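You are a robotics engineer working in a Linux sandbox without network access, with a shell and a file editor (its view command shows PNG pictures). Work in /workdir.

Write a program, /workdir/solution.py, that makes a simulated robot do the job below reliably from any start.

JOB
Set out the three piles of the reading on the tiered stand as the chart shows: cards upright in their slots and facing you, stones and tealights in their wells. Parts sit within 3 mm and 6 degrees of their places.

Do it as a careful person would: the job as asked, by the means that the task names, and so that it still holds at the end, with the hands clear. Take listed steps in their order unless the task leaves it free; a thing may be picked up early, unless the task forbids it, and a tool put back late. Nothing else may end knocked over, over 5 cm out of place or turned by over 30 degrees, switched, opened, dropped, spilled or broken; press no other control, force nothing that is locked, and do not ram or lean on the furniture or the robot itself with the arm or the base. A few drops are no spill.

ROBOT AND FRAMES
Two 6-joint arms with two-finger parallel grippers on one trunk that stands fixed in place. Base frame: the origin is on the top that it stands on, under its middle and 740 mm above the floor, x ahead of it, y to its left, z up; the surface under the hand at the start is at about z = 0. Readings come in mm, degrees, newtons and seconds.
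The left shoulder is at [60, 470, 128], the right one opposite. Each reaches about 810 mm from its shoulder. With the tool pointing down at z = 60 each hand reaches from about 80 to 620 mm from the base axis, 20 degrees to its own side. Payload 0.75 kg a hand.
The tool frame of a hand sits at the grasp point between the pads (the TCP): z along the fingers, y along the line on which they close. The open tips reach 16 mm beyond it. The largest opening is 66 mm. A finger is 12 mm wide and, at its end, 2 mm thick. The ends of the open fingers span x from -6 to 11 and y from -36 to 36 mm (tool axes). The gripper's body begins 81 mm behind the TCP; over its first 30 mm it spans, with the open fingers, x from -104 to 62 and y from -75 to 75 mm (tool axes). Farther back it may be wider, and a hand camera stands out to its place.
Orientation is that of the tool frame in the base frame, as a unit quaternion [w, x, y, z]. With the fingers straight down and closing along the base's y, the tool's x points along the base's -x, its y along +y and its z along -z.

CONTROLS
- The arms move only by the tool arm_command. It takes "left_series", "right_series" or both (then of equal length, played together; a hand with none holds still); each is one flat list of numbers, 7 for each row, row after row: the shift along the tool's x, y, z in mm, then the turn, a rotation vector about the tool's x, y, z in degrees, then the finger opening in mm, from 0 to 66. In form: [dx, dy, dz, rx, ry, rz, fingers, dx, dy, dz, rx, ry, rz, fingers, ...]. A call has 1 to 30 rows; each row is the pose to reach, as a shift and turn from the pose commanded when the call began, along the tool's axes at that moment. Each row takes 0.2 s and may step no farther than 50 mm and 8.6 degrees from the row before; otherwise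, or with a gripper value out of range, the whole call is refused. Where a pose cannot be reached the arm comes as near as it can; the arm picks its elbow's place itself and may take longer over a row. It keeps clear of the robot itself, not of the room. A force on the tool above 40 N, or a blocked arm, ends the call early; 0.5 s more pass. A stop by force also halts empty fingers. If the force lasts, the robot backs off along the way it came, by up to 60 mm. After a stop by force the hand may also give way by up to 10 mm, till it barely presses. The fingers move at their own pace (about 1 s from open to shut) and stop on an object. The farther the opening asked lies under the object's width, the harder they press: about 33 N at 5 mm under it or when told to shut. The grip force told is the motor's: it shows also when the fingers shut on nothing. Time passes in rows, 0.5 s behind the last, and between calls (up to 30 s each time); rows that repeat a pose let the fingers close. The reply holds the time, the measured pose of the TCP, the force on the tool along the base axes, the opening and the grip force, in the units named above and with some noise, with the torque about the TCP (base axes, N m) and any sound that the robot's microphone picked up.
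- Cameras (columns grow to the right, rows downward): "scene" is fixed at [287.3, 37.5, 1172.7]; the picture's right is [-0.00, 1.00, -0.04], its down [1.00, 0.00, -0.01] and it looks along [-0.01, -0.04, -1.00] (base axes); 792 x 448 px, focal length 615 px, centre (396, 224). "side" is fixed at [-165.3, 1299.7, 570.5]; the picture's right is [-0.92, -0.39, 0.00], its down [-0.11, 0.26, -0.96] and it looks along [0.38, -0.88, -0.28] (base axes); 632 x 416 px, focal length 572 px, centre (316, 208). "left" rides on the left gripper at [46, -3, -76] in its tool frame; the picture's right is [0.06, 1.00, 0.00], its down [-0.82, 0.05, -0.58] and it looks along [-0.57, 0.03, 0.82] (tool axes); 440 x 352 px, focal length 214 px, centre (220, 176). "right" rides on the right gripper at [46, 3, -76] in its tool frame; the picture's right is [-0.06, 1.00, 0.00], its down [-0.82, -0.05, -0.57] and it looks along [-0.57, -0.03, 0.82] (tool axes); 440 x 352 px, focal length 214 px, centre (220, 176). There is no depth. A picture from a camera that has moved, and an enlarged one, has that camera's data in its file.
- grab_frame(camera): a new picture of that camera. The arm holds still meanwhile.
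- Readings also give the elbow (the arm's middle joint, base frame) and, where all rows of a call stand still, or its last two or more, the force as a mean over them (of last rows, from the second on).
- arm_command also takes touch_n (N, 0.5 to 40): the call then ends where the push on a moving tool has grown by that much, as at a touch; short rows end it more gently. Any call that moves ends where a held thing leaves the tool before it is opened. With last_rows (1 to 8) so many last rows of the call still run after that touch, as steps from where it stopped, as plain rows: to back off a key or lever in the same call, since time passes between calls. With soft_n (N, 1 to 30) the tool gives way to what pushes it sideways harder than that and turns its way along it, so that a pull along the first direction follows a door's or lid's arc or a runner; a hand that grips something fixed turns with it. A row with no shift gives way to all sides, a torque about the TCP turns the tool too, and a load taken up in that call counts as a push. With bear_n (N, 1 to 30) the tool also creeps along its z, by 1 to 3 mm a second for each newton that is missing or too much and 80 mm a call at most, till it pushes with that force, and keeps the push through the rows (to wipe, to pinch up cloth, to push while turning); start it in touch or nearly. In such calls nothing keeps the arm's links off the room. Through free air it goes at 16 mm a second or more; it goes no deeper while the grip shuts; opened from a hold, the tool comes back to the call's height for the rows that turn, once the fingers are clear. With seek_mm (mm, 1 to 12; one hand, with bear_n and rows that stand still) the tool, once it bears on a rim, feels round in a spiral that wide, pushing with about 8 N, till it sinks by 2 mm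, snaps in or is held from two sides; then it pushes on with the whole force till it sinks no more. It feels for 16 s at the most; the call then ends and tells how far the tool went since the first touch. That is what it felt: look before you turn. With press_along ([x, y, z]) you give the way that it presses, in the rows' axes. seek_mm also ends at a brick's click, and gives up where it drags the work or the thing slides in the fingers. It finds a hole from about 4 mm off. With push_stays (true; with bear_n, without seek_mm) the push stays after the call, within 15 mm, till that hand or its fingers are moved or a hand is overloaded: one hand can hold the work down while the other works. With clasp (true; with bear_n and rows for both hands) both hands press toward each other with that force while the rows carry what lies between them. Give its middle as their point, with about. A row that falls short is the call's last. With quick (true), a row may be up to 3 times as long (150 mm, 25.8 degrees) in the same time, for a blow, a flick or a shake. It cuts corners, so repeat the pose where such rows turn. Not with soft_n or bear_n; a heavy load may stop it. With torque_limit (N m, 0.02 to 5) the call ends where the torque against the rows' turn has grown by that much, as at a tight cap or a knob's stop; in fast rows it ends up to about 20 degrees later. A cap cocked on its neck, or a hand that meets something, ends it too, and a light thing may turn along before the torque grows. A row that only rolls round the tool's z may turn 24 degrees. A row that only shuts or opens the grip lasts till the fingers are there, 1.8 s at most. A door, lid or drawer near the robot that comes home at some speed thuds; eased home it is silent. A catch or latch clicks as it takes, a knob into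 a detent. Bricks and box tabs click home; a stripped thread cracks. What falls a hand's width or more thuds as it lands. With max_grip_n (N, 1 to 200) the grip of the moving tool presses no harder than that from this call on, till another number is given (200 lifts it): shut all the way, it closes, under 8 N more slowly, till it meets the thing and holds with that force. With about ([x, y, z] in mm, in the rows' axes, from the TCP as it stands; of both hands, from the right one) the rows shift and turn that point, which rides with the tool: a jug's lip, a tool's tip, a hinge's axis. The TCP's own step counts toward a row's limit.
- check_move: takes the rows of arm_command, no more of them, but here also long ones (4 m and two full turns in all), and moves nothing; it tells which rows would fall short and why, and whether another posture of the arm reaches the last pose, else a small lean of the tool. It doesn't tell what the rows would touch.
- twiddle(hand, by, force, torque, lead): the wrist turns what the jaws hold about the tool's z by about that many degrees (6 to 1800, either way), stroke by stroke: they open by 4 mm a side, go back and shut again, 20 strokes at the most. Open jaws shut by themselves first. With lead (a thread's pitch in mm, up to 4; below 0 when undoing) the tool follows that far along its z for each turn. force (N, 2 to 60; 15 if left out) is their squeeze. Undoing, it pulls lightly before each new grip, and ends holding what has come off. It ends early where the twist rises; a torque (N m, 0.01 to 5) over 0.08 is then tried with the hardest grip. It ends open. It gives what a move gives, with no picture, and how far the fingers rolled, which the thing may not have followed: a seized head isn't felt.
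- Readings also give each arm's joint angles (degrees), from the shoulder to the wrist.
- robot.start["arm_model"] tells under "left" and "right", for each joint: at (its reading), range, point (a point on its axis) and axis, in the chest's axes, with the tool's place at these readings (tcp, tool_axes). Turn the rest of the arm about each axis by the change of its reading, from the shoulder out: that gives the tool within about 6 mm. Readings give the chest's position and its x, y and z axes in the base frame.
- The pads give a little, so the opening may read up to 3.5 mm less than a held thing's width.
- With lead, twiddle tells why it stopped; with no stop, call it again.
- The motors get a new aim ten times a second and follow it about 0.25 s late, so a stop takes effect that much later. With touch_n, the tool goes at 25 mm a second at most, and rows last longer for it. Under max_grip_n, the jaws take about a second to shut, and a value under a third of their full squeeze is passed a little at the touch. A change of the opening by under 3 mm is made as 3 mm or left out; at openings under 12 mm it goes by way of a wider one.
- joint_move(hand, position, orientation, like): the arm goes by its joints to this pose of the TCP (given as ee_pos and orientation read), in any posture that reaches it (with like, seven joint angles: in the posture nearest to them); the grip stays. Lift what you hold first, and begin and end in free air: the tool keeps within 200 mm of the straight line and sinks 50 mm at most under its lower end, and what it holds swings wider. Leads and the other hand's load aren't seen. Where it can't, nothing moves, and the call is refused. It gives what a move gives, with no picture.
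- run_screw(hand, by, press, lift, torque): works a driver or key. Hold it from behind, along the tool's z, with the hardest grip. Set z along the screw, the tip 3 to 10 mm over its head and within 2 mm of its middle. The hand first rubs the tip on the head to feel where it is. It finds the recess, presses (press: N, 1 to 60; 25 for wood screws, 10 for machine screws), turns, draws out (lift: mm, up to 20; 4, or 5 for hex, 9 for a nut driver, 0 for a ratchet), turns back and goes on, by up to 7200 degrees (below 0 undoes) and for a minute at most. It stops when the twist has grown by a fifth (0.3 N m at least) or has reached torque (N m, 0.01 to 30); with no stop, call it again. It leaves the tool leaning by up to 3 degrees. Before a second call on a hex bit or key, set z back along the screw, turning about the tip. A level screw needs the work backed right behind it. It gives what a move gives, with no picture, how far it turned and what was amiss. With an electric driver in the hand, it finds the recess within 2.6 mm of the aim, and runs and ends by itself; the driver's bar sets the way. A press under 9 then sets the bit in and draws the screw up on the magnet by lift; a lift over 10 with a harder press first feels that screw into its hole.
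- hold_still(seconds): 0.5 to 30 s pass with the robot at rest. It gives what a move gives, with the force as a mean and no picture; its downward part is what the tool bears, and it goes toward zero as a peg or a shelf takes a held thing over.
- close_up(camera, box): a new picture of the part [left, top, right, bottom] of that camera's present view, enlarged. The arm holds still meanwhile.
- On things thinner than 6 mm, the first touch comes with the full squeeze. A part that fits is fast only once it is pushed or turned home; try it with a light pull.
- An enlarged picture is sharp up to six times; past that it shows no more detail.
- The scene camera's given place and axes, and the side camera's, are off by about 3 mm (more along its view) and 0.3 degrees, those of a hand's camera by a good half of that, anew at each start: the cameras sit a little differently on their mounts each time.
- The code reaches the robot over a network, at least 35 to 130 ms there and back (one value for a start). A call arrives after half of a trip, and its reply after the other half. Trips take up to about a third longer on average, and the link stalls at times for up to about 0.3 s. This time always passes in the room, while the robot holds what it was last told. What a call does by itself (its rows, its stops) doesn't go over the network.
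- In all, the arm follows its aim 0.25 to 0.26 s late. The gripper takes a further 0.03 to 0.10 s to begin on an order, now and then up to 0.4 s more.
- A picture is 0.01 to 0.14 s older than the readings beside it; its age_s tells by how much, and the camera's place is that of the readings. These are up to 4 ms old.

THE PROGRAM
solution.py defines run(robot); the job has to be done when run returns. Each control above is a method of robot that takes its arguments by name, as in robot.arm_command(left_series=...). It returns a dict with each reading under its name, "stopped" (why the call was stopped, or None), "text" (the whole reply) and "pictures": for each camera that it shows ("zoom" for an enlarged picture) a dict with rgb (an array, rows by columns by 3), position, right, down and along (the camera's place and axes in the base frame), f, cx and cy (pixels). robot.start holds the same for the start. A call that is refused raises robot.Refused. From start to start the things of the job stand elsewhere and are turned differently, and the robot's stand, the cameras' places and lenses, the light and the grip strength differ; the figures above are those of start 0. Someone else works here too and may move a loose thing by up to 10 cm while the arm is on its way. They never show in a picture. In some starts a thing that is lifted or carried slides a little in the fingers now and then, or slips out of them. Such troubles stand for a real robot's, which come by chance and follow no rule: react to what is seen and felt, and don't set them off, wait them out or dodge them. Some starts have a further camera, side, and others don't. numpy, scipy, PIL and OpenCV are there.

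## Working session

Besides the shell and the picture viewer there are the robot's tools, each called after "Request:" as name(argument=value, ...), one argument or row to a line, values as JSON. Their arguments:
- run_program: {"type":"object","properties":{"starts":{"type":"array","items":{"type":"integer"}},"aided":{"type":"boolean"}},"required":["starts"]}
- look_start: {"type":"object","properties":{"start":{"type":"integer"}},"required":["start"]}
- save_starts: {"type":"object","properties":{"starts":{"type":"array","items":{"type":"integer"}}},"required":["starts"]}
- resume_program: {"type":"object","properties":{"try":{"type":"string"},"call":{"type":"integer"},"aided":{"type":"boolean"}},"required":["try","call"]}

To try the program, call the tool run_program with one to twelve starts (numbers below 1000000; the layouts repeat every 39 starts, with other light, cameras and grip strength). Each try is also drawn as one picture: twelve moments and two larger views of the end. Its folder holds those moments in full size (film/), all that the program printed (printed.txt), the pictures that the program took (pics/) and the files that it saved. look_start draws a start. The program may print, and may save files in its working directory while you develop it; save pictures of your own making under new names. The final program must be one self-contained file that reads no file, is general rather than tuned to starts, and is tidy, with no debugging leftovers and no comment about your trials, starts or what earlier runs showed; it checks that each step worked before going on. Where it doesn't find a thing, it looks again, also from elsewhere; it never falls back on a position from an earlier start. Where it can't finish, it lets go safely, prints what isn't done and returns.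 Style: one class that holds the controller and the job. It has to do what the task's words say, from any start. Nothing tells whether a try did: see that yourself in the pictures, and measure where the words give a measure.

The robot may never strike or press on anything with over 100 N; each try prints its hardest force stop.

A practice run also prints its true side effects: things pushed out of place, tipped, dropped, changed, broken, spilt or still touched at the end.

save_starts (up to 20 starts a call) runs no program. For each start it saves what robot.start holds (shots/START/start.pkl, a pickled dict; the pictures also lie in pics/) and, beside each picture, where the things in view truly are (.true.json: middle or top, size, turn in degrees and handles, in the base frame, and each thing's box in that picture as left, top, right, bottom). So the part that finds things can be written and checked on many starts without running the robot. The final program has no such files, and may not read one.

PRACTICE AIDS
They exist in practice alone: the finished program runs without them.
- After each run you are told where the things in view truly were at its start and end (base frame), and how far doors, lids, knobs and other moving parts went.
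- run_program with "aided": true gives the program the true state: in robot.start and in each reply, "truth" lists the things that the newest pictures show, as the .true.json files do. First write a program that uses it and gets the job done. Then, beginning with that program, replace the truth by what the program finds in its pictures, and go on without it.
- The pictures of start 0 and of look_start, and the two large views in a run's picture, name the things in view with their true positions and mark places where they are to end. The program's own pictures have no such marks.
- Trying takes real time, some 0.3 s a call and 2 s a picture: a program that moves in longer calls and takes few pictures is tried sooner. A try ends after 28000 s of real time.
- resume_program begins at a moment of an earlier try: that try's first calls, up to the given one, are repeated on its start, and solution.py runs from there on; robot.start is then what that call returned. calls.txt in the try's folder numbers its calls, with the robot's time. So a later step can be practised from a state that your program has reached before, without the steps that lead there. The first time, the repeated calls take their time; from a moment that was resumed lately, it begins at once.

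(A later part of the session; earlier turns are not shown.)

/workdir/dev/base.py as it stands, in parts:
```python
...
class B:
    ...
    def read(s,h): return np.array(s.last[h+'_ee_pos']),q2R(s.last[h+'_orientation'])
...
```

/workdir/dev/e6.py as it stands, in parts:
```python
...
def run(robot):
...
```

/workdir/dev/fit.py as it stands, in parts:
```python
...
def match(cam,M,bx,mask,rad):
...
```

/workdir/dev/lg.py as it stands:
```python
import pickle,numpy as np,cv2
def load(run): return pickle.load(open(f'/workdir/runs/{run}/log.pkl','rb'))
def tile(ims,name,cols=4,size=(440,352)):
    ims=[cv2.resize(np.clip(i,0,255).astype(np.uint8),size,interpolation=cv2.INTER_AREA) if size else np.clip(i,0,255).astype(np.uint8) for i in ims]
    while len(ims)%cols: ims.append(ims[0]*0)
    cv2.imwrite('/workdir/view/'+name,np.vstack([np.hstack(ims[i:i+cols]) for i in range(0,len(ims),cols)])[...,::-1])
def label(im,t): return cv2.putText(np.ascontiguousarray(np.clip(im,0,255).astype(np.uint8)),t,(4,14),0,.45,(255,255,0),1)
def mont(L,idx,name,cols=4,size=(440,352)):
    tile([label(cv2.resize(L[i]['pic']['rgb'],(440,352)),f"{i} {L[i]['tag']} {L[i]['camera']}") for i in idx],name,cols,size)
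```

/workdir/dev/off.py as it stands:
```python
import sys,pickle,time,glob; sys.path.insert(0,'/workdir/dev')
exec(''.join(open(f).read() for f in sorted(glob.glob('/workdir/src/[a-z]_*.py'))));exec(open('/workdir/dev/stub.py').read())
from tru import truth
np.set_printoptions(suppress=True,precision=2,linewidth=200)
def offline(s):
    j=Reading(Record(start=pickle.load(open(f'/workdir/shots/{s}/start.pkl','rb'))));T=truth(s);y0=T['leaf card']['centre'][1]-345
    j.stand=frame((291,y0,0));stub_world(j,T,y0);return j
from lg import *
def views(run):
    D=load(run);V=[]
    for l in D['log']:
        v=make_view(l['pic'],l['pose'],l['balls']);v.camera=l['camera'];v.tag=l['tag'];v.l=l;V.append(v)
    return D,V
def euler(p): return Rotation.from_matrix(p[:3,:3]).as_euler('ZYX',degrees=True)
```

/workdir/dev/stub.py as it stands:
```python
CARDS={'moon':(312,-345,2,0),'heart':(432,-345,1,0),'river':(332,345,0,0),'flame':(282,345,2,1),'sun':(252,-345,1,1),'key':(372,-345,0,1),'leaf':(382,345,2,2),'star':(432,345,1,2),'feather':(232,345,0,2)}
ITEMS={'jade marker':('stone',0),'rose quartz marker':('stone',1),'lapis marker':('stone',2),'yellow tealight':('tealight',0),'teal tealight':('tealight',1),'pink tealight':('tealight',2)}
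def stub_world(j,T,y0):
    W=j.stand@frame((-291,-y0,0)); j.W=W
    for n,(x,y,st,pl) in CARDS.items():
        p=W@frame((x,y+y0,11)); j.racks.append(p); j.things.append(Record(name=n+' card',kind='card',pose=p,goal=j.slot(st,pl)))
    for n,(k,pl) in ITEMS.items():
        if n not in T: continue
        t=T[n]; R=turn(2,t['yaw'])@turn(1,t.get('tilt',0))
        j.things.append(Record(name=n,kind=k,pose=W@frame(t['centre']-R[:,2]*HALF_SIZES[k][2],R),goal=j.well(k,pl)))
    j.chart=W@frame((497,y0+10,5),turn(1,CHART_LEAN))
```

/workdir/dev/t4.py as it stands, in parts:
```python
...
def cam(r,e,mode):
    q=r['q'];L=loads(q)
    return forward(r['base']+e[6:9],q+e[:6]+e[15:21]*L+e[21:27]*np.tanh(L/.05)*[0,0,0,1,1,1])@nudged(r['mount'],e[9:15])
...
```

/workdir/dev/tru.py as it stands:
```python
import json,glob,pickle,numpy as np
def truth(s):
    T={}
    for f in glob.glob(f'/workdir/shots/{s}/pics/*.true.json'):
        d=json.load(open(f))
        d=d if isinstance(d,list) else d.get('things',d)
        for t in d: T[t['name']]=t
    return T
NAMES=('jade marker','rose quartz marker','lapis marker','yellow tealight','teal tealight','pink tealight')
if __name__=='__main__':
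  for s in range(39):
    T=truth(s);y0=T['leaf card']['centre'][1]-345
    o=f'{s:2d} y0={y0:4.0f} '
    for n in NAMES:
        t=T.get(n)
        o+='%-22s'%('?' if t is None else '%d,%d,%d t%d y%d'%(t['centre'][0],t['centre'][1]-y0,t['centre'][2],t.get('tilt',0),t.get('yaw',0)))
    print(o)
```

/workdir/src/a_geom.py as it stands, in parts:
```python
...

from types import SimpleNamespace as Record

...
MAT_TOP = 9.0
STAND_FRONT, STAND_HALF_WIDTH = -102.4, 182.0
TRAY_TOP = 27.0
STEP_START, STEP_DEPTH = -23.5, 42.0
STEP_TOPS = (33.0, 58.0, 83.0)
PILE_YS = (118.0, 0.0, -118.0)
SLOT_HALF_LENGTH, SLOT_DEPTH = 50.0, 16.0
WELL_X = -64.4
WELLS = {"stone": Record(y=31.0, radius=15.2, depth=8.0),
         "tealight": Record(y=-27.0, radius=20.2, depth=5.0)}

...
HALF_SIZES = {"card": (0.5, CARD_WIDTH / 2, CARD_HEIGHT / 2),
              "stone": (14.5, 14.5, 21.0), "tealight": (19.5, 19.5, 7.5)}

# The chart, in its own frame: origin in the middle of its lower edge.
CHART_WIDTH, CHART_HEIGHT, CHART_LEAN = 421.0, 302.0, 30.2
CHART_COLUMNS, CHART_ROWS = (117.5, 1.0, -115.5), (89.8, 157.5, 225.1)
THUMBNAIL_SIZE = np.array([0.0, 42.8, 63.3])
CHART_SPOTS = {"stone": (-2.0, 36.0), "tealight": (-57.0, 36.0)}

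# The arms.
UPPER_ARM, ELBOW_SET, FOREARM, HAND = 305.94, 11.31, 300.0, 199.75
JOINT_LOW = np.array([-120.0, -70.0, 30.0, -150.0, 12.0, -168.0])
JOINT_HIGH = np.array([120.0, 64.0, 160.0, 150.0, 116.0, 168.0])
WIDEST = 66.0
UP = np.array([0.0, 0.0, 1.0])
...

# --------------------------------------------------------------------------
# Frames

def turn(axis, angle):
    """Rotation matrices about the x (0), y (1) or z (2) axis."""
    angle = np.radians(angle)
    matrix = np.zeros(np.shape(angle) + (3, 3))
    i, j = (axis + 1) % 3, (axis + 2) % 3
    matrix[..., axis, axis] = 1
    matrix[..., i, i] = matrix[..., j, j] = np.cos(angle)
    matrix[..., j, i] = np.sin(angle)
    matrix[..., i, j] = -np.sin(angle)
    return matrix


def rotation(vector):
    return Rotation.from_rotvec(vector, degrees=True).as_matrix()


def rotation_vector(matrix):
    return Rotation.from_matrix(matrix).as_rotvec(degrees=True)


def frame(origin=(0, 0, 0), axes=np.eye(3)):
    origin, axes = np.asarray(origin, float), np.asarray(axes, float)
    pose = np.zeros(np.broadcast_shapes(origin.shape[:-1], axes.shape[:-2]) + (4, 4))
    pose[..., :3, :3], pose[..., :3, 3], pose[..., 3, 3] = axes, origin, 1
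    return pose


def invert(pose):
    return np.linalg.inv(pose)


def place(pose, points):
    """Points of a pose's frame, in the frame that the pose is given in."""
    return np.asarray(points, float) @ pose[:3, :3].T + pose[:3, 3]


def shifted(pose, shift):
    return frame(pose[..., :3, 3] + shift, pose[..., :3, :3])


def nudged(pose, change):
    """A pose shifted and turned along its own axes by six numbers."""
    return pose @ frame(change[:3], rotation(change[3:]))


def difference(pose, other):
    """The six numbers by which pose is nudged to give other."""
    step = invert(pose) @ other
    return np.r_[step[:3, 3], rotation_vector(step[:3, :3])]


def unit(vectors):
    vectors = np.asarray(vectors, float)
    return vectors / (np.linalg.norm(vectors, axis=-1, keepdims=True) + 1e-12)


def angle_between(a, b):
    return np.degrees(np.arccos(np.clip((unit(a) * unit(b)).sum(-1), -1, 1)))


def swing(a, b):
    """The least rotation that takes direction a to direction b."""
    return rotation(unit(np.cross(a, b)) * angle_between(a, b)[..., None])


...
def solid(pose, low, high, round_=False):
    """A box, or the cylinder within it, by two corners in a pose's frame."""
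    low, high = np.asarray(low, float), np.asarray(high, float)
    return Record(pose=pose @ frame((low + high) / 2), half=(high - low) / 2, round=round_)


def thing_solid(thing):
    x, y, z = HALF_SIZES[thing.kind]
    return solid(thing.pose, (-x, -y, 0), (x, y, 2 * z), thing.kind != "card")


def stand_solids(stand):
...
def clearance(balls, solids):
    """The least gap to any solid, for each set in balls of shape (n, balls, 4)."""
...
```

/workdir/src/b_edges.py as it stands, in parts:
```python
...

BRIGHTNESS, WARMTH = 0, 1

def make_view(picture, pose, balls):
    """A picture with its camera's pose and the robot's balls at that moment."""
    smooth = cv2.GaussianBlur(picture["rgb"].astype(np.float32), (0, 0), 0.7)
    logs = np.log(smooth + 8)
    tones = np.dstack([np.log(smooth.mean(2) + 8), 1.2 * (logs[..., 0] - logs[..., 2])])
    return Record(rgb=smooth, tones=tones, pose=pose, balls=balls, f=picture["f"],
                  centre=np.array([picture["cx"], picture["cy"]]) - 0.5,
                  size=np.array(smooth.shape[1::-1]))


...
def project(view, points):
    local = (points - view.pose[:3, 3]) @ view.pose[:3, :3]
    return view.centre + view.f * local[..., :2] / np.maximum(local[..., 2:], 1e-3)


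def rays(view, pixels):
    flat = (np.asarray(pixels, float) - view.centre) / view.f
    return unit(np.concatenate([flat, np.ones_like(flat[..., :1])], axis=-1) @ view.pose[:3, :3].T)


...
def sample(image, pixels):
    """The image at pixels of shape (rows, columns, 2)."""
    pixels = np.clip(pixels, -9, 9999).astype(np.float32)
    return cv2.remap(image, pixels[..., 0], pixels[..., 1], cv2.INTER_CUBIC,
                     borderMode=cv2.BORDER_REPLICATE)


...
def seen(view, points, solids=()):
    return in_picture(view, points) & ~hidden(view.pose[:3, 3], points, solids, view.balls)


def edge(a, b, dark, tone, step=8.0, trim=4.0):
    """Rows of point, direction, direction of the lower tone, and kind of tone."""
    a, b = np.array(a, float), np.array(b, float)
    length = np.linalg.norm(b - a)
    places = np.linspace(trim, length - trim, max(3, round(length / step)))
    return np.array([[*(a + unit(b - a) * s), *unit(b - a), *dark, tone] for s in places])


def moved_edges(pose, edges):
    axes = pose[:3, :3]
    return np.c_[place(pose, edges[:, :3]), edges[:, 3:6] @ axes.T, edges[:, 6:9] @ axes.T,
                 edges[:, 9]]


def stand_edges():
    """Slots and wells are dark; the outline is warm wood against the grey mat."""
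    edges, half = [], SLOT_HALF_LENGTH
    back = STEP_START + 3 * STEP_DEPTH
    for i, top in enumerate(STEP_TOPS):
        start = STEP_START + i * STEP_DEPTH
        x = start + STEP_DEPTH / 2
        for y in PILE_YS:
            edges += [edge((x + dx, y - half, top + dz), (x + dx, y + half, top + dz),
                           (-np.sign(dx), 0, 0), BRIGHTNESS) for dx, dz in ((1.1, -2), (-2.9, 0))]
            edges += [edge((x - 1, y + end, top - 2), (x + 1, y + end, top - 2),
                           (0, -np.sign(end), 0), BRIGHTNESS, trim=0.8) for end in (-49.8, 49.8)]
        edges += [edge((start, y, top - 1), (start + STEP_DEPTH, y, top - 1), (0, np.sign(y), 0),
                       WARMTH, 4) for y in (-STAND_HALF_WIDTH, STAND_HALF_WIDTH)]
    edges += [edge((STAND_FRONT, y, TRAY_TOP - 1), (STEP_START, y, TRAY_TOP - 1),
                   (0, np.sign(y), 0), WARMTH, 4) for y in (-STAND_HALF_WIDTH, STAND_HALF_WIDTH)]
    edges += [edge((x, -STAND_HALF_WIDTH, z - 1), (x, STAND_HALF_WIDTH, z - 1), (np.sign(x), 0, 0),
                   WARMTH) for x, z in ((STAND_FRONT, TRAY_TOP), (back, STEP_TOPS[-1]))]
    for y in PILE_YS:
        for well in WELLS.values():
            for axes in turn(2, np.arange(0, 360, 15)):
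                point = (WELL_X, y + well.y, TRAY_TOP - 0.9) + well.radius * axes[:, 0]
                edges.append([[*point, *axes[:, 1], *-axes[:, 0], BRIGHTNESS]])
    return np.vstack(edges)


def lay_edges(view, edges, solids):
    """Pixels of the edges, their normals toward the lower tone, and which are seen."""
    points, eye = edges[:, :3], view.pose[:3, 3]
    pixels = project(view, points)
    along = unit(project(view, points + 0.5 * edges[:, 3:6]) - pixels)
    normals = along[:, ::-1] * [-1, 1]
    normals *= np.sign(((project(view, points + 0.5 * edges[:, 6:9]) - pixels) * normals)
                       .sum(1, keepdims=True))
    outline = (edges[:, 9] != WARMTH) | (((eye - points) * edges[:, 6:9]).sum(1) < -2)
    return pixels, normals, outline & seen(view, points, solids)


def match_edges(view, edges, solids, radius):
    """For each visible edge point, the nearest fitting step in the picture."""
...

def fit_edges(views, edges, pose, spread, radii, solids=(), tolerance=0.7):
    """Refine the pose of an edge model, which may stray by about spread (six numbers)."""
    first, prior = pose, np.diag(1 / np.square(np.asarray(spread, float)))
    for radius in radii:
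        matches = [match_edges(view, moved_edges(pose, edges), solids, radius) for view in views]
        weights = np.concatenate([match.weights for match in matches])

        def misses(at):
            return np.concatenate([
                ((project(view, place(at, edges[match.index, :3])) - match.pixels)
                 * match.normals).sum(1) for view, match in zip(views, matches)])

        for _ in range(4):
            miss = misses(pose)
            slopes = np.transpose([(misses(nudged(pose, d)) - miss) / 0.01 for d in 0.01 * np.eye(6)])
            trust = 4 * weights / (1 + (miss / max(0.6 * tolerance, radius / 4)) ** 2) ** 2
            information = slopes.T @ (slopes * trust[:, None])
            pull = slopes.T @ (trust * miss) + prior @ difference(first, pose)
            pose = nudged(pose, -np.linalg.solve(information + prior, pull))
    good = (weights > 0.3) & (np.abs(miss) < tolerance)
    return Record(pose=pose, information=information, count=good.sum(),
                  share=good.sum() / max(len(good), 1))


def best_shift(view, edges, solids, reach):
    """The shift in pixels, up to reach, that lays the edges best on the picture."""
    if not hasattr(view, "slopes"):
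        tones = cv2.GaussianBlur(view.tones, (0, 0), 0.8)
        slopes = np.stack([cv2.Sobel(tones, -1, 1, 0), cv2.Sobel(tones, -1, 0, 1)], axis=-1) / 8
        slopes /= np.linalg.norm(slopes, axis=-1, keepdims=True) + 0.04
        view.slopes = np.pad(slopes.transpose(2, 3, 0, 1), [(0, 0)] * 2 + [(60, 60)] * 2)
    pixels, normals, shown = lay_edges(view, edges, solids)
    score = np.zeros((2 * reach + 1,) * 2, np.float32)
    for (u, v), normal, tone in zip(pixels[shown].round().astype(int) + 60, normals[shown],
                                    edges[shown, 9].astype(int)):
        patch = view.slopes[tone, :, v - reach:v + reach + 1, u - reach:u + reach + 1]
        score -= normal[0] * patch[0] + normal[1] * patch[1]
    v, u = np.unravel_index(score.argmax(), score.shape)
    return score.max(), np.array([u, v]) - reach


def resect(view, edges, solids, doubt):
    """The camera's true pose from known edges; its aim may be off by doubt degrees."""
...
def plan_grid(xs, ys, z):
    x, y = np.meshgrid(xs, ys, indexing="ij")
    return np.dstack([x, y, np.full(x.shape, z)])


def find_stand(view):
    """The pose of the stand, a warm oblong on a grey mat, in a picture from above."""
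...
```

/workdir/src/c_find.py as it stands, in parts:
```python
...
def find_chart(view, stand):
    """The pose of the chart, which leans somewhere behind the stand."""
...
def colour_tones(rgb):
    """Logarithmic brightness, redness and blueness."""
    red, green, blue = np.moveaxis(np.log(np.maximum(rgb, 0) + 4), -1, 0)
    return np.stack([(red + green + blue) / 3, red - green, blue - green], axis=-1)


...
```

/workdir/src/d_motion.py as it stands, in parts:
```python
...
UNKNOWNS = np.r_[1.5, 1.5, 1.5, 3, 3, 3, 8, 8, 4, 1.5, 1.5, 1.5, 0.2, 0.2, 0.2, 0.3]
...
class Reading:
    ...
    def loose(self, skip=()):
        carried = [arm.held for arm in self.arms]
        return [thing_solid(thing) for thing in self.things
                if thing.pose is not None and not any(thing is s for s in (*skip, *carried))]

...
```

```bash
cd /workdir; cat > dev/t8.py <<'E'
exec(open('/workdir/dev/off.py').read());exec(open('/workdir/dev/t4.py').read().split("for mode")[0].split("\n",2)[2])
names='slotx0 depth z0 z1 z2 tray piley sfar sfarz snear snearz send hw hwz front frontz back backz wx wys wyt rs rt wz'.split()
p0=np.array([-2.5,42,33,58,83,27,118,1.1,-2,-2.9,0,49.8,182,-1,-102.4,-1,102.5,-1,-64.4,31,-27,15.2,20.2,-.9])
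def model(p):
    d=Record(**dict(zip(names,p)));E=[];G=[]
    def add(a,b,dark,tone,n,g,trim=4):
        a,b=np.array(a,float),np.array(b,float);L=np.linalg.norm(b-a)
        for s in np.linspace(trim,L-trim,n): E.append([*(a+unit(b-a)*s),*unit(b-a),*dark,tone]);G.append(g)
    for i,top in enumerate((d.z0,d.z1,d.z2)):
        x=d.slotx0+i*d.depth
        for y in(d.piley,0,-d.piley):
            for dx,dz,g in((d.sfar,d.sfarz,'far'),(d.snear,d.snearz,'near')): add((x+dx,y-50,top+dz),(x+dx,y+50,top+dz),(-np.sign(dx),0,0),0,8,g)
            for e in(-d.send,d.send): add((x-1,y+e,top-2),(x+1,y+e,top-2),(0,-np.sign(e),0),0,2,'end',.8)
        for y in(-d.hw,d.hw): add((x-21,y,top+d.hwz),(x+21,y,top+d.hwz),(0,np.sign(y),0),1,6,'side')
    for y in(-d.hw,d.hw): add((-102,y,d.tray+d.hwz),(-23.5,y,d.tray+d.hwz),(0,np.sign(y),0),1,10,'side')
    add((d.front,-182,d.tray+d.frontz),(d.front,182,d.tray+d.frontz),(-1,0,0),1,30,'front');add((d.back,-182,d.z2+d.backz),(d.back,182,d.z2+d.backz),(1,0,0),1,30,'back')
    for y in(d.piley,0,-d.piley):
        for wy,r in((d.wys,d.rs),(d.wyt,d.rt)):
            for A in turn(2,np.arange(0,360,20)): E.append([*((d.wx,y+wy,d.tray+d.wz)+r*A[:,0]),*A[:,1],*-A[:,0],0]);G.append('well')
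    return np.array(E),np.array(G)
E0,G=model(p0);dE=np.array([(model(p0+d)[0]-E0)[:,:3]/.01 for d in .01*np.eye(len(p0))])
sets=[]
for run in('015_start22','015_start13','015_start34','014_start4','008_start7','008_start22'):
    D,V=views(run);S=D['stand']
    for k,name in enumerate(('left','right')):
        err=D['error'][k];R=[]
        for v in V:
            if v.camera!=name or v.f>220 or (v.tag not in('cal','') and run!='014_start4'): continue
            a=v.l['arms'][k];r=dict(q=a['read_q'],base=a['base'],mount=a['mount']);e=np.r_[err[:15],0,err[15],np.zeros(10)];v.pose=cam(r,e,0)
            sol=stand_solids(S)+[thing_solid(Record(**t)) for t in v.l.get('things',[])]
            if seen(v,place(S,E0[:,:3]),sol).sum()<100: continue
            f=resect(v,moved_edges(S,E0),sol,1)
            if f.share<.5: continue
            v.pose=f.pose;m=match_edges(v,moved_edges(S,E0),sol,2);R.append((r,v,m))
        sets.append(Record(R=R,e=e,S=S,run=run,name=name))
U=np.r_[UNKNOWNS[:15],1e-3,.4,.4,.4,.4,.2,[1e-3]*6]
def res(st,e,p):
    P=place(st.S,E0[:,:3]+np.tensordot(p-p0,dE,1));o=[]
    for r,v,m in st.R:
        v.pose=cam(r,e,0);o.append(((project(v,P[m.index])-m.pixels)*m.normals).sum(1))
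    return np.concatenate(o)
p=p0.copy();PS=np.full(len(p),1.5);PS[[0,4]]=.02
for it in range(9):
    H=np.diag(1/PS**2);g=(p-p0)/PS**2;keep=[]
    for st in sets:
        r=res(st,st.e,p);w=np.concatenate([m.weights for _,_,m in st.R])/(1+(r/.4)**2)/.4**2/4
        Je=np.transpose([(res(st,st.e+d,p)-r)/.001 for d in .001*np.eye(27)]);Jp=np.transpose([(res(st,st.e,p+d)-r)/.01 for d in .01*np.eye(len(p))])
        A=Je.T@(Je*w[:,None])+np.diag(1/U**2);B=Je.T@(Jp*w[:,None]);b=Je.T@(w*r)+st.e/U**2
        H+=Jp.T@(Jp*w[:,None])-B.T@np.linalg.solve(A,B);g+=Jp.T@(w*r)-B.T@np.linalg.solve(A,b);keep.append((A,B,b));st.r=r
    dp=-np.linalg.solve(H,g)*(it>2);p=p+dp
    for st,(A,B,b) in zip(sets,keep): st.e=st.e-np.linalg.solve(A,b+B@dp)
    if it in(2,8): print('median',np.median(np.abs(np.concatenate([st.r for st in sets]))))
print(' '.join(f'{n}={a:.2f}({a-b:+.2f})' for n,a,b in zip(names,p,p0)))
for st in sets: print(st.run,st.name,len(st.R),st.e[9:15],st.e[16:21],st.e[6:9])
r=np.concatenate([st.r for st in sets]);gg=np.concatenate([G[m.index] for st in sets for _,_,m in st.R]);w=np.concatenate([m.weights for st in sets for _,_,m in st.R])
for g in set(G): k=(gg==g)&(w>.3);print(g,k.sum(),np.percentile(r[k],[10,25,50,75,90]))
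E
python3 dev/t8.py
```

```text
median 0.3183768835173344
median 0.24150448463385488
slotx0=-2.50(+0.00) depth=41.97(-0.03) z0=32.84(-0.16) z1=57.82(-0.18) z2=83.00(+0.00) tray=26.95(-0.05) piley=118.08(+0.08) sfar=0.93(-0.17) sfarz=-1.26(+0.74) snear=-2.30(+0.60) snearz=-0.50(-0.50) send=49.91(+0.11) hw=182.74(+0.74) hwz=-2.09(-1.09) front=-102.90(-0.50) frontz=-2.22(-1.22) back=103.15(+0.65) backz=-2.11(-1.11) wx=-64.73(-0.33) wys=31.08(+0.08) wyt=-26.79(+0.21) rs=15.24(+0.04) rt=20.81(+0.61) wz=-1.60(-0.70)
015_start22 left 7 [ 0.9   1.62  0.    0.18 -0.3  -0.25] [ 0.02 -0.05 -0.15 -0.12 -0.25] [-2.91  2.67 -0.83]
015_start22 right 7 [ 0.1  -0.97 -0.85  0.08  0.04  0.02] [ 0.22  0.21 -0.27 -0.29 -0.09] [ 6.82 -0.02 -2.23]
015_start13 left 7 [1.06 1.24 0.15 0.06 0.23 0.14] [ 0.23  0.01 -0.17 -0.05  0.03] [ 7.27  6.78 -1.24]
015_start13 right 7 [-1.81  1.1   1.17  0.22  0.04  0.05] [ 0.22 -0.04 -0.18 -0.   -0.25] [ 3.8   7.13 -0.2 ]
015_start34 left 7 [-1.6   0.5   1.81  0.04  0.14  0.11] [ 0.09  0.23  0.16 -0.07  0.13] [4.25 7.71 1.86]
015_start34 right 7 [ 0.4   0.52 -1.79  0.01  0.03  0.01] [ 0.61  0.8   0.31 -0.16  0.05] [ 1.36 16.42 -2.78]
014_start4 left 15 [-0.09 -1.2  -0.9   0.17 -0.15 -0.09] [-0.27 -0.34  0.11  0.13  0.02] [-8.88 -0.66  1.66]
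014_start4 right 12 [-1.33 -0.41  1.31  0.21 -0.12 -0.07] [-0.32 -0.03  0.14  0.16  0.15] [-15.92   2.43   0.95]
008_start7 left 11 [ 1.9  -0.49  1.65 -0.05 -0.05 -0.07] [-0.22 -0.15 -0.16 -0.01 -0.01] [-1.08  1.   -0.58]
008_start7 right 11 [ 1.86 -0.03  2.54  0.09  0.1   0.02] [-0.42  0.45 -0.06 -0.08 -0.03] [-7.78 -0.14 -0.24]
008_start22 left 11 [ 0.46  0.83 -0.07  0.08 -0.21 -0.18] [-0.48 -0.37 -0.17 -0.13  0.11] [-2.33  3.48  1.47]
008_start22 right 11 [ 1.58 -0.47  0.12  0.33 -0.14 -0.13] [-0.25 -0.43 -0.13 -0.11  0.22] [ 9.   -0.34 -1.02]
back 1626 [-0.79 -0.31 -0.01  0.27  0.58]
end 1891 [-0.59 -0.32  0.03  0.5   1.33]
front 1292 [-0.49 -0.25  0.02  0.31  0.58]
side 2352 [-0.63 -0.28 -0.01  0.24  0.62]
near 5426 [-0.31 -0.14  0.01  0.17  0.33]
well 6715 [-0.49 -0.25 -0.01  0.27  0.53]
far 5267 [-0.29 -0.14  0.02  0.2   0.39]
```

```bash
cd /workdir; python3 - <<'E'
s=open('src/a_geom.py').read()
s=s.replace('STAND_FRONT, STAND_HALF_WIDTH = -102.4, 182.0','STAND_FRONT, STAND_BACK, STAND_HALF_WIDTH = -102.9, 103.1, 182.7')
s=s.replace('STEP_START, STEP_DEPTH = -23.5, 42.0','STEP_START, STEP_DEPTH = -24.0, 42.0').replace('WELL_X = -64.4','WELL_X = -64.7')
s=s.replace('y=-27.0, radius=20.2','y=-26.9, radius=20.8')
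s=s.replace('''"tealight": (19.5, 19.5, 7.5)}
''','''"tealight": (19.5, 19.5, 7.5)}
# Radius and height of the rings that outline a stone, and the wax of a tealight.
PROFILES = {"stone": [(12.5, 0), (14.0, 1.5), (14.5, 5), (14.5, 20), (12.5, 28), (9.0, 36),
                      (6.0, 40), (2.5, 42)],
            "tealight": [(18.5, 14.5)]}
# Redness and blueness, against the grey mat, of the parts and of what lies around them.
PART_COLOURS = {("green", "stone"): (-0.39, -0.33), ("pink", "stone"): (0.18, 0.02),
                ("blue", "stone"): (-0.12, 0.55), ("yellow", "tealight"): (0.13, -1.07),
                ("teal", "tealight"): (-0.91, -0.04), ("pink", "tealight"): (0.62, 0.30)}
OTHER_COLOURS = [(0.0, 0.0), (0.08, -0.15), (0.16, -0.31), (0.34, -0.41), (0.3, -0.25),
                 (0.55, -0.45), (0.2, -0.5)]
''')
open('src/a_geom.py','w').write(s)
s=open('src/b_edges.py').read()
s=s.replace("BRIGHTNESS, WARMTH = 0, 1","BRIGHTNESS, WARMTH, LIKENESS = 0, 1, 2")
s=s.replace('''    tones = np.dstack([np.log(smooth.mean(2) + 8), 1.2 * (logs[..., 0] - logs[..., 2])])
''','''    tones = np.dstack([np.log(smooth.mean(2) + 8), 1.2 * (logs[..., 0] - logs[..., 2]),
                       np.zeros_like(logs[..., 0])])
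''')
a=s.index('def stand_edges');b=s.index('def lay_edges')
s=s[:a]+'''def stand_edges():
    """Slots and wells are dark; the outline is warm wood against the grey mat."""
    edges, half, sides = [], SLOT_HALF_LENGTH, (-STAND_HALF_WIDTH, STAND_HALF_WIDTH)
    for i, top in enumerate(STEP_TOPS):
        start = STEP_START + i * STEP_DEPTH
        x = start + STEP_DEPTH / 2
        for y in PILE_YS:
            edges += [edge((x + dx, y - half, top + dz), (x + dx, y + half, top + dz),
                           (-np.sign(dx), 0, 0), BRIGHTNESS)
                      for dx, dz in ((1.4, -1.4), (-1.8, -0.6))]
            edges += [edge((x - 0.8, y + end, top - 2), (x + 1.2, y + end, top - 2),
                           (0, -np.sign(end), 0), BRIGHTNESS, trim=0.8) for end in (-half, half)]
        edges += [edge((start, y, top - 2.2), (start + STEP_DEPTH, y, top - 2.2),
                       (0, np.sign(y), 0), WARMTH, 4) for y in sides]
    edges += [edge((STAND_FRONT, y, TRAY_TOP - 2.2), (STEP_START, y, TRAY_TOP - 2.2),
                   (0, np.sign(y), 0), WARMTH, 4) for y in sides]
    edges += [edge((x, sides[0], z - 2.2), (x, sides[1], z - 2.2), (np.sign(x), 0, 0), WARMTH)
              for x, z in ((STAND_FRONT, TRAY_TOP), (STAND_BACK, STEP_TOPS[-1]))]
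    for y in PILE_YS:
        for well in WELLS.values():
            for axes in turn(2, np.arange(0, 360, 15)):
                point = (WELL_X, y + well.y, TRAY_TOP - 1.65) + well.radius * axes[:, 0]
                edges.append([[*point, *axes[:, 1], *-axes[:, 0], BRIGHTNESS]])
    return np.vstack(edges)


'''+s[b:]
a=s.index('def fit_edges');b=s.index('def best_shift')
s=s[:a]+'''def fit_edges(views, model, pose, spread, radii, solids=(), tolerance=0.7, expected=None):
    """Refine the pose of an edge model, searching each of the radii in turn.

    The model is an array of edges, or a function that gives one for a view and a
    pose.  It may stray from its expected pose by about spread (six numbers).
    """
    expected = pose if expected is None else expected
    prior = np.diag(1 / np.square(np.asarray(spread, float)))
    for radius in radii:
        edges = [model(view, pose) if callable(model) else model for view in views]
        matches = [match_edges(view, moved_edges(pose, own), solids, radius)
                   for view, own in zip(views, edges)]
        weights = np.concatenate([match.weights for match in matches])

        def misses(at):
            return np.concatenate([
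                ((project(view, place(at, own[match.index, :3])) - match.pixels)
                 * match.normals).sum(1) for view, own, match in zip(views, edges, matches)])

        for _ in range(4):
            miss = misses(pose)
            slopes = np.transpose([misses(nudged(pose, d)) - miss for d in 0.01 * np.eye(6)]) / 0.01
            scale = max(0.6 * tolerance, radius / 4)
            trust = 2 * weights / tolerance ** 2 / (1 + (miss / scale) ** 2) ** 2
            information = slopes.T @ (slopes * trust[:, None])
            pull = slopes.T @ (trust * miss) + prior @ difference(expected, pose)
            pose = nudged(pose, -np.linalg.solve(information + prior, pull))
    good = (weights > 0.3) & (np.abs(miss) < tolerance)
    return Record(pose=pose, information=information, count=good.sum(),
                  share=good.sum() / max(len(good), 1))


'''+s[b:]
open('src/b_edges.py','w').write(s)
s=open('src/c_find.py').read()
s+='''

# --------------------------------------------------------------------------
# The stones and the tealights

def middle_of(kind, pose):
    return place(pose, HALF_SIZES[kind][2] * UP)


def pose_about(kind, middle, axis=UP):
    """The pose of a thing with this middle and axis."""
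    return frame(middle - HALF_SIZES[kind][2] * unit(axis), swing(UP, unit(axis) + [1e-6, 0, 0]))


def box_corners(middle, half):
    return middle + np.multiply(half, 2.0 * np.indices((2, 2, 2)).reshape(3, -1).T - 1)


def ring_points(kind):
    around = turn(2, np.arange(0, 360, 6))[:, :, 0]
    return np.vstack([radius * around + z * UP for radius, z in PROFILES[kind]])


def outline_edges(kind, view, pose):
    """The edge model of a round thing's outline in a view."""
    points = ring_points(kind)
    pixels = project(view, place(pose, points)).astype(np.float32)
    hull = cv2.convexHull(pixels, returnPoints=False).ravel()
    hull = np.r_[hull, hull[0]]
    length = np.r_[0, np.linalg.norm(np.diff(pixels[hull], axis=0), axis=1).cumsum()]
    even = np.linspace(0, length[-1], 60, endpoint=False)

    def spaced(along):
        return np.transpose([np.interp(along % length[-1], length, c) for c in points[hull].T])

    here, step = spaced(even), length[-1] / 200
    return np.c_[here, unit(spaced(even + step) - spaced(even - step)),
                 unit(here - here.mean(0)), np.full(len(here), LIKENESS)]


def paint(mask, view, points, value):
    """Fill what the hull of these points covers in a view."""
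    pixels = np.clip(project(view, points), -2e4, 2e4).round().astype(np.int32)
    return cv2.fillConvexPoly(mask, cv2.convexHull(pixels), value)


def colour_classes(view, grey, covers):
    """For each pixel, the number of the nearest colour in the palette; -1 where covered."""
    view.colours = colour_tones(view.rgb) - np.r_[0, grey].astype(np.float32)
    palette = np.float32([*PART_COLOURS.values(), *OTHER_COLOURS])
    chroma = cv2.GaussianBlur(view.colours[..., 1:], (0, 0), 0.8)
    classes = np.linalg.norm(chroma[:, :, None] - palette, axis=-1).argmin(-1).astype(np.int16)
    for points in covers:
        if (((points - view.pose[:3, 3]) @ view.pose[:3, 2]) > 0).any():
            paint(classes, view, points, -1)
    return classes


def find_blobs(view, part, supports):
    """Patches of a part's colour and size, the likeliest first."""
    mask = (view.classes == list(PART_COLOURS).index((part.colour, part.kind))).astype(np.uint8)
    mask = cv2.morphologyEx(mask, cv2.MORPH_OPEN, np.ones((2, 2)))
    mask = cv2.morphologyEx(mask, cv2.MORPH_CLOSE, np.ones((5, 5)))
    count, labels, stats, centres = cv2.connectedComponentsWithStats(mask)
    eye, blobs = view.pose[:3, 3], []
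    for i in np.flatnonzero(stats[:, 4] > 30)[1:]:
        line = eye + np.arange(40.0, 1700, 2)[:, None] * rays(view, centres[i])
        gaps = clearance(np.c_[line, np.full(len(line), 14.0)][:, None], supports)
        point = line[np.argmax(gaps < 0)]
        area = stats[i, 4] * ((point - eye) @ view.pose[:3, 2] / view.f) ** 2 / 900
        spread = np.linalg.eigvalsh(np.cov(np.nonzero(labels == i)))
        fullness = stats[i, 4] / (4 * np.pi * spread[1])
        if gaps.min() < 0 and 0.2 < area < 2.2 and fullness > 0.25:
            blobs.append(Record(point=point, view=view, pixel=centres[i],
                                colour=np.median(view.colours[labels == i], axis=0),
                                flaw=abs(np.log(area)) + 2 * max(0, 0.6 - fullness)))
    return sorted(blobs, key=lambda blob: blob.flaw)


def set_likeness(view, colour):
    view.tones[..., LIKENESS] = -np.linalg.norm((view.colours - colour) * [0.3, 1, 1], axis=-1)


def crossing(blobs):
    """The point nearest to the lines of sight of some blobs."""
    normal, pull = 1e-3 * np.eye(3), 1e-3 * blobs[0].point
    for blob in blobs:
        ray = rays(blob.view, blob.pixel)
        across = np.eye(3) - np.outer(ray, ray)
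        normal, pull = normal + across, pull + across @ blob.view.pose[:3, 3]
    return np.linalg.solve(normal, pull)


def fit_part(kind, blobs, solids):
    """The pose of a round thing, standing or lying, from its blobs in several views."""
    for blob in blobs:
        set_likeness(blob.view, blob.colour)
    views, point = [blob.view for blob in blobs], crossing(blobs)
    axes = [UP, *(turn(2, np.arange(0, 360, 45)) @ (1, 0, 0 if kind == "stone" else 0.8))]
    fits = []
    for axis in axes:
        start = pose_about(kind, point, axis)
        start = shifted(start, point - place(start, ring_points(kind).mean(0) * 0.9))
        fits.append(fit_edges(views, partial(outline_edges, kind), start, (8, 8, 8, 25, 25, 1),
                              (16, 12, 8, 5, 4), solids, 1.5))
    return max(fits, key=lambda fit: fit.count + 3 * fit.pose[2, 2])
'''
open('src/c_find.py','w').write(s)
s=open('src/a_geom.py').read()
s=s.replace('from types import','from functools import partial\nfrom types import')
open('src/a_geom.py','w').write(s)
s=open('dev/stub.py').read()
s=s.replace("turn(2,t['yaw'])@turn(1,t.get('tilt',0))","turn(2,t['yaw'])@turn(0,t.get('tilt',0))")
open('dev/stub.py','w').write(s)
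E
cat >> dev/off.py <<'E'
PARTS=dict(zip(ITEMS,[Record(colour=c,kind=k) for c,k in PART_COLOURS]))
def grey_of(V,S):
    P=place(S,plan_grid(np.arange(-108,150,8.),np.arange(-280,280,8.),MAT_TOP).reshape(-1,3));P=P[clearance(np.c_[P,0*P[:,0]+6][:,None],stand_solids(S))>0];o=[]
    for v in V:
        k=seen(v,P,stand_solids(S))
        if k.any(): o.append(sample(v.rgb,project(v,P[k])[None])[0])
    return np.median(colour_tones(np.vstack(o)),0)[1:]
def covers(things,chart):
    return [place(t.pose,box_corners((0,0,80),(3,52,66))) for t in things if t.kind=='card']+[place(chart,box_corners((0,0,160),(1,214,146)))]
def supports(S): return stand_solids(S)+[solid(frame(),(-400,-900,-99),(900,900,0)),solid(S,(-121,-410,-9),(164,410,MAT_TOP))]
def draw(v,P,col=(255,0,0),im=None):
    im=np.clip(v.rgb*1.3,0,255).astype(np.uint8) if im is None else im
    for p in project(v,P): cv2.circle(im,tuple(np.clip(p*4,-9999,9999).round().astype(int).tolist()),3,col,-1,shift=2)
    return im
E
cat > dev/t9.py <<'E'
exec(open('/workdir/dev/off.py').read())
bad=0
for s in range(40):
    j=offline(s);v=j.view(j.robot.start['pictures']['scene'],None);S,fit=find_stand(v);v.pose=j.stand@invert(fit.pose)@v.pose;ch=find_chart(v,j.stand).pose
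    v.classes=colour_classes(v,grey_of([v],j.stand),covers(j.things,ch));o=''
    for t in j.things[9:]:
        B=find_blobs(v,PARTS[t.name],supports(j.stand));c=middle_of(t.kind,t.pose);d=[np.linalg.norm(b.point-c) for b in B];vis=seen(v,c[None]+5*UP,j.loose([t]))[0]
        if len(B)!=1 or d[0]>12: o+=f' {t.name[:4]}{"" if vis else "(hid)"}:'+','.join(f'{x:.0f}/{b.flaw:.1f}' for x,b in zip(d,B))
    if o: print(s,o)
E
python3 dev/t9.py
```

```text
5  rose:9/0.0,485/1.0
6  rose:9/0.1,513/0.6
7  jade:143/1.9 teal:
8  yell(hid):
10  lapi:71/1.2
11  lapi(hid):
13  rose(hid):
14  rose:4/0.1,252/0.9 pink:81/0.3
15  lapi(hid):70/1.5
16  pink:6/0.1,780/1.0
17  teal:83/0.8
18  jade:68/0.5
20  jade: rose:9/0.2,495/0.7,339/1.8 pink:6/0.1,791/2.0
21  pink:90/0.4
23  jade:80/0.9 teal:91/0.7
27  rose:10/0.1,494/0.6
30  rose:9/0.0,275/1.5
31  rose:9/0.1,499/1.0 teal:88/1.1
32  rose:8/0.0,522/0.5
34  lapi(hid):
36  rose:7/0.2,502/0.5
38  rose:9/0.1,967/2.2
```

```bash
cd /workdir; python3 - <<'E'
s=open('src/c_find.py').read()
s=s.replace('''        gaps = clearance(np.c_[line, np.full(len(line), 14.0)][:, None], supports)
        point = line[np.argmax(gaps < 0)]
''','''        gaps = clearance(np.c_[line, np.zeros(len(line))][:, None], supports)
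        point = line[max(0, np.argmax(gaps < 0) - 10)]
''')
open('src/c_find.py','w').write(s)
E
python3 dev/t9.py | grep -v rose
cat > dev/t10.py <<'E'
exec(open('/workdir/dev/off.py').read())
ims=[];keep=[]
for run in('015_start22','015_start13','015_start34'):
    D,V=views(run);S=D['stand'];s=int(run.split('start')[1]);T=truth(s);y0=T['leaf card']['centre'][1]-345
    j=offline(s);j.stand=S;j.things=[];stub_world(j,T,y0);ch=nudged(V[-1].l['chart'],[8,0,-8,0,0,0])
    G={c:grey_of([v for v in V if v.tag=='cal' and v.camera==c],S) for c in('left','right')}
    for t in j.things[9:]:
        W=[v for v in V if v.tag==t.name];B=[]
        for v in W: v.classes=colour_classes(v,G[v.camera],covers(j.things,ch));B+=find_blobs(v,PARTS[t.name],supports(S))[:1]
        t0=time.time();f=fit_part(t.kind,B,stand_solids(S)+j.loose([t]));keep.append((t.kind,W,f.pose))
        print(t.name[:5],len(B),f.count,round(f.share,2),middle_of(t.kind,f.pose)-middle_of(t.kind,t.pose),'ang %.1f'%angle_between(f.pose[:3,2],t.pose[:3,2]),[round(b.flaw,2) for b in B],round(time.time()-t0,1))
        if t.kind=='stone':
            for v in W:
                im=draw(v,place(f.pose,outline_edges(t.kind,v,f.pose)[:,:3]));u,w=project(v,middle_of(t.kind,f.pose)).astype(int);ims.append(cv2.resize(np.pad(im,((80,80),(80,80),(0,0)))[w+10:w+150,u+10:u+150],(300,300)))
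tile(ims,'a.png',6,None);pickle.dump(keep,open('/workdir/dev/keep.pkl','wb'))
E
python3 dev/t10.py
```

```text
0  teal:12/0.1
2  yell(hid):12/0.8 teal:12/0.2
7  jade:116/1.7 teal:
8  yell(hid):
11  lapi(hid):
16  pink:3/0.1,779/1.0
18  lapi(hid):13/0.3
34  lapi(hid):
jade  2 67 0.56 [ 2.27 -0.28 -2.35] ang 2.1 [np.float64(0.39), np.float64(0.03)] 0.2
rose  2 93 0.78 [-0.07 -0.01  2.57] ang 5.8 [np.float64(0.21), np.float64(0.17)] 0.2
lapis 2 101 0.84 [ 0.42 -0.1   0.37] ang 2.7 [np.float64(0.52), np.float64(0.43)] 0.2
yello 2 105 0.88 [ 0.14 -0.57 -0.19] ang 4.1 [np.float64(0.13), np.float64(0.08)] 0.2
teal  2 98 0.82 [ 0.95  0.76 -1.25] ang 5.2 [np.float64(0.06), np.float64(0.01)] 0.2
pink  2 119 0.99 [ 0.73  0.3  -0.04] ang 49.8 [np.float64(0.14), np.float64(0.26)] 0.2
jade  2 93 0.78 [-2.08 -0.54 -3.08] ang 4.2 [np.float64(0.06), np.float64(0.16)] 0.2
rose  2 106 0.88 [-0.33 -0.08  0.44] ang 4.5 [np.float64(0.24), np.float64(0.21)] 0.2
lapis 2 92 0.77 [ 0.46 -0.54  0.23] ang 174.1 [np.float64(0.12), np.float64(0.04)] 0.2
yello 2 118 0.98 [-0.48 -0.12 -1.51] ang 3.0 [np.float64(0.18), np.float64(0.0)] 0.2
teal  2 89 0.74 [-2.23 -0.96 -2.62] ang 10.1 [np.float64(0.16), np.float64(0.01)] 0.2
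pink  2 117 0.98 [-0.13 -0.35 -1.58] ang 1.7 [np.float64(0.19), np.float64(0.11)] 0.2
jade  1 52 0.87 [-0.87 -0.24  0.85] ang 3.4 [np.float64(0.02)] 0.1
rose  2 100 0.83 [-0.38 -1.53  1.04] ang 179.0 [np.float64(0.35), np.float64(0.07)] 0.2
lapis 2 110 0.92 [-0.56 -0.76  0.38] ang 1.0 [np.float64(0.59), np.float64(0.53)] 0.2
yello 2 117 0.98 [-0.55 -0.75 -1.18] ang 2.2 [np.float64(0.18), np.float64(0.01)] 0.2
teal  2 119 0.99 [-0.13  0.62 -1.86] ang 2.3 [np.float64(0.16), np.float64(0.05)] 0.2
pink  2 118 0.98 [ 0.33  0.67 -0.92] ang 1.3 [np.float64(0.19), np.float64(0.11)] 0.2
```

View /workdir/view/a.png

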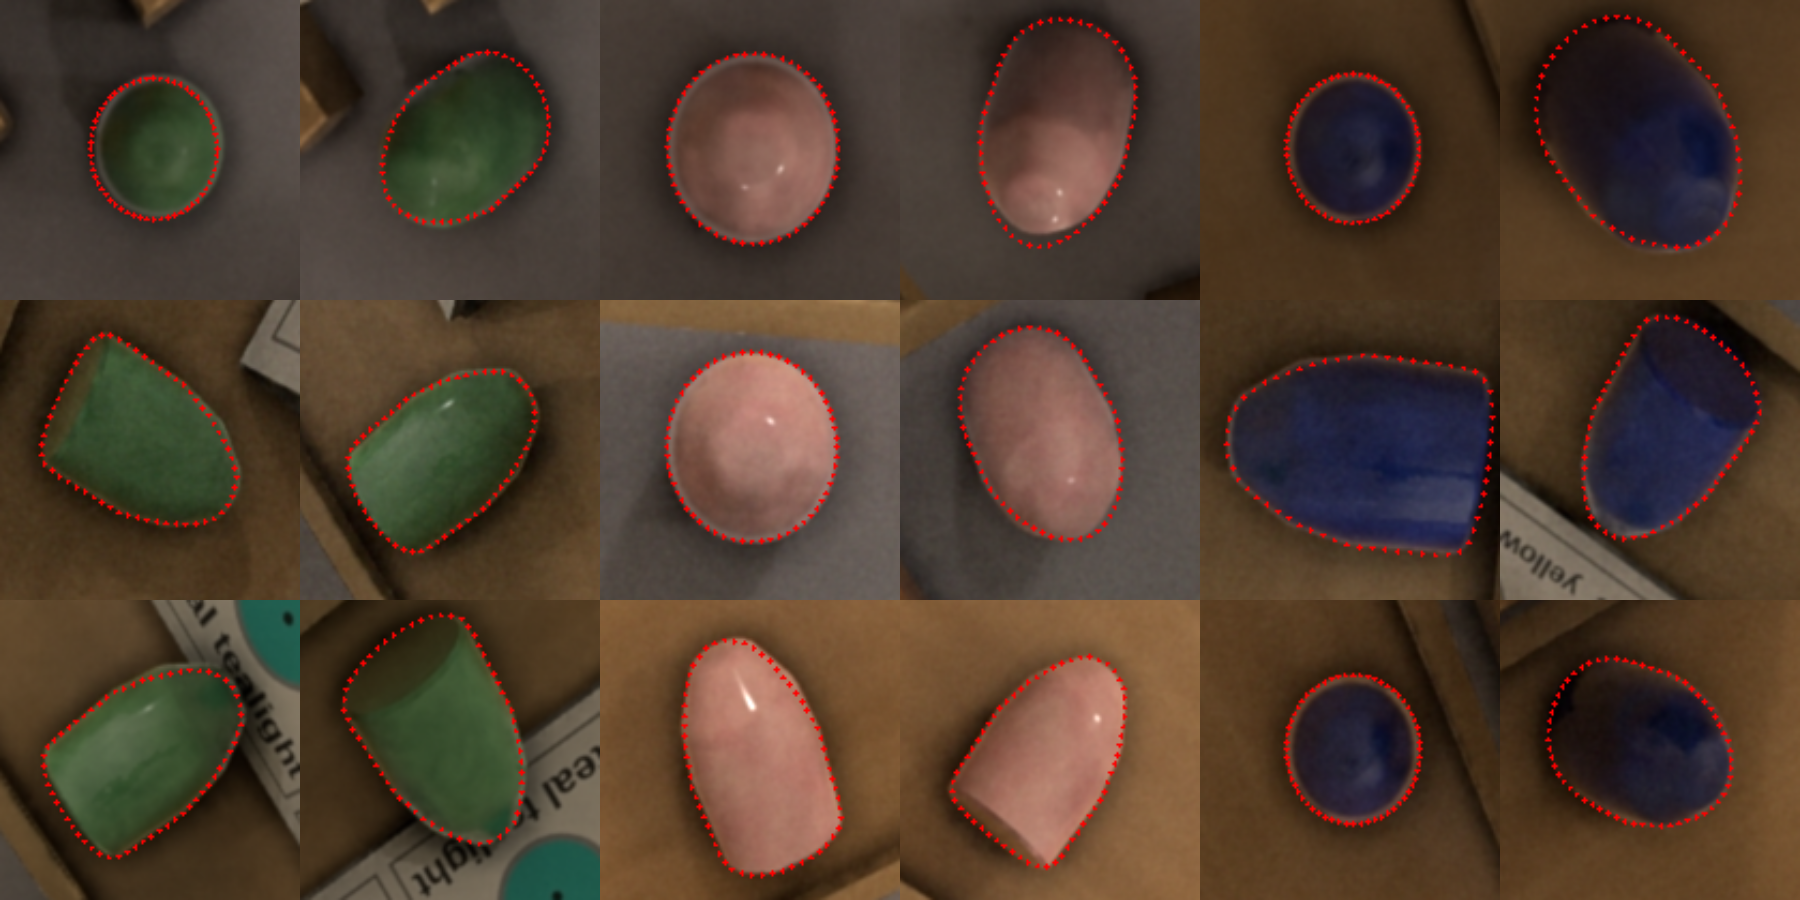

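```bash
cd /workdir; cat > dev/t11.py <<'E'
exec(open('/workdir/dev/off.py').read())
keep=pickle.load(open('/workdir/dev/keep.pkl','rb'))
for kind,Z in(('stone',[0,1.5,6,14,21,27,32,37,40.5,42]),('tealight',[13.3])):
    K=[[[v for v in W],p] for k,W,p in keep if k==kind];R=np.interp(Z,*np.array(PROFILES[kind]).T[::-1]);PROFILES[kind]=list(zip(R,Z));n=len(Z)
    for it in range(3):
        M=[[match_edges(v,moved_edges(p,outline_edges(kind,v,p)),(),4) for v in W] for W,p in K]
        def res(x):
            PROFILES[kind]=list(zip(x[:n],Z));P=ring_points(kind);o=[(x[:n]-R)*.3]
            for i,(W,p) in enumerate(K):
                e=x[n+9*i:n+9*i+9];Q=place(nudged(p,np.r_[e[:5],0]),P);o.append(e[5:]*.5)
                for k,(v,m) in enumerate(zip(W,M[i])): o.append(m.weights*(((project(v,Q)+e[5+2*k:7+2*k])@m.normals.T).max(0)-(m.pixels*m.normals).sum(1)))
            return np.concatenate(o)
        s=least_squares(res,np.r_[R,np.zeros(9*len(K))],loss='cauchy',f_scale=.7,max_nfev=12);R=s.x[:n];PROFILES[kind]=list(zip(R,Z))
        for i,k in enumerate(K): k[1]=nudged(k[1],np.r_[s.x[n+9*i:n+9*i+5],0])
    print(kind,R,np.median(np.abs(s.fun)));print([(round(p[2,3],1),round(angle_between(p[:3,2],UP))) for W,p in K])
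E
python3 dev/t11.py | sed 's/np.float64//g'
```

```text
stone [13.14 14.13 14.38 14.6  14.6  13.41 12.15  8.97  6.3   3.48] 0.13830529806239544
[((-1.4), 5), ((10.3), 1), ((-0.6), 1), ((9.8), 89), ((9.6), 1), ((11.9), 86), ((13.2), 82), ((12.8), 88), ((-1.1), 0)]
tealight [18.18] 0.09643797356767436
[((10.6), 0), ((8.7), 1), ((11.3), 28), ((9.6), 1), ((9.3), 1), ((10.5), 0), ((10.8), 1), ((9.2), 1), ((11.5), 0)]
```

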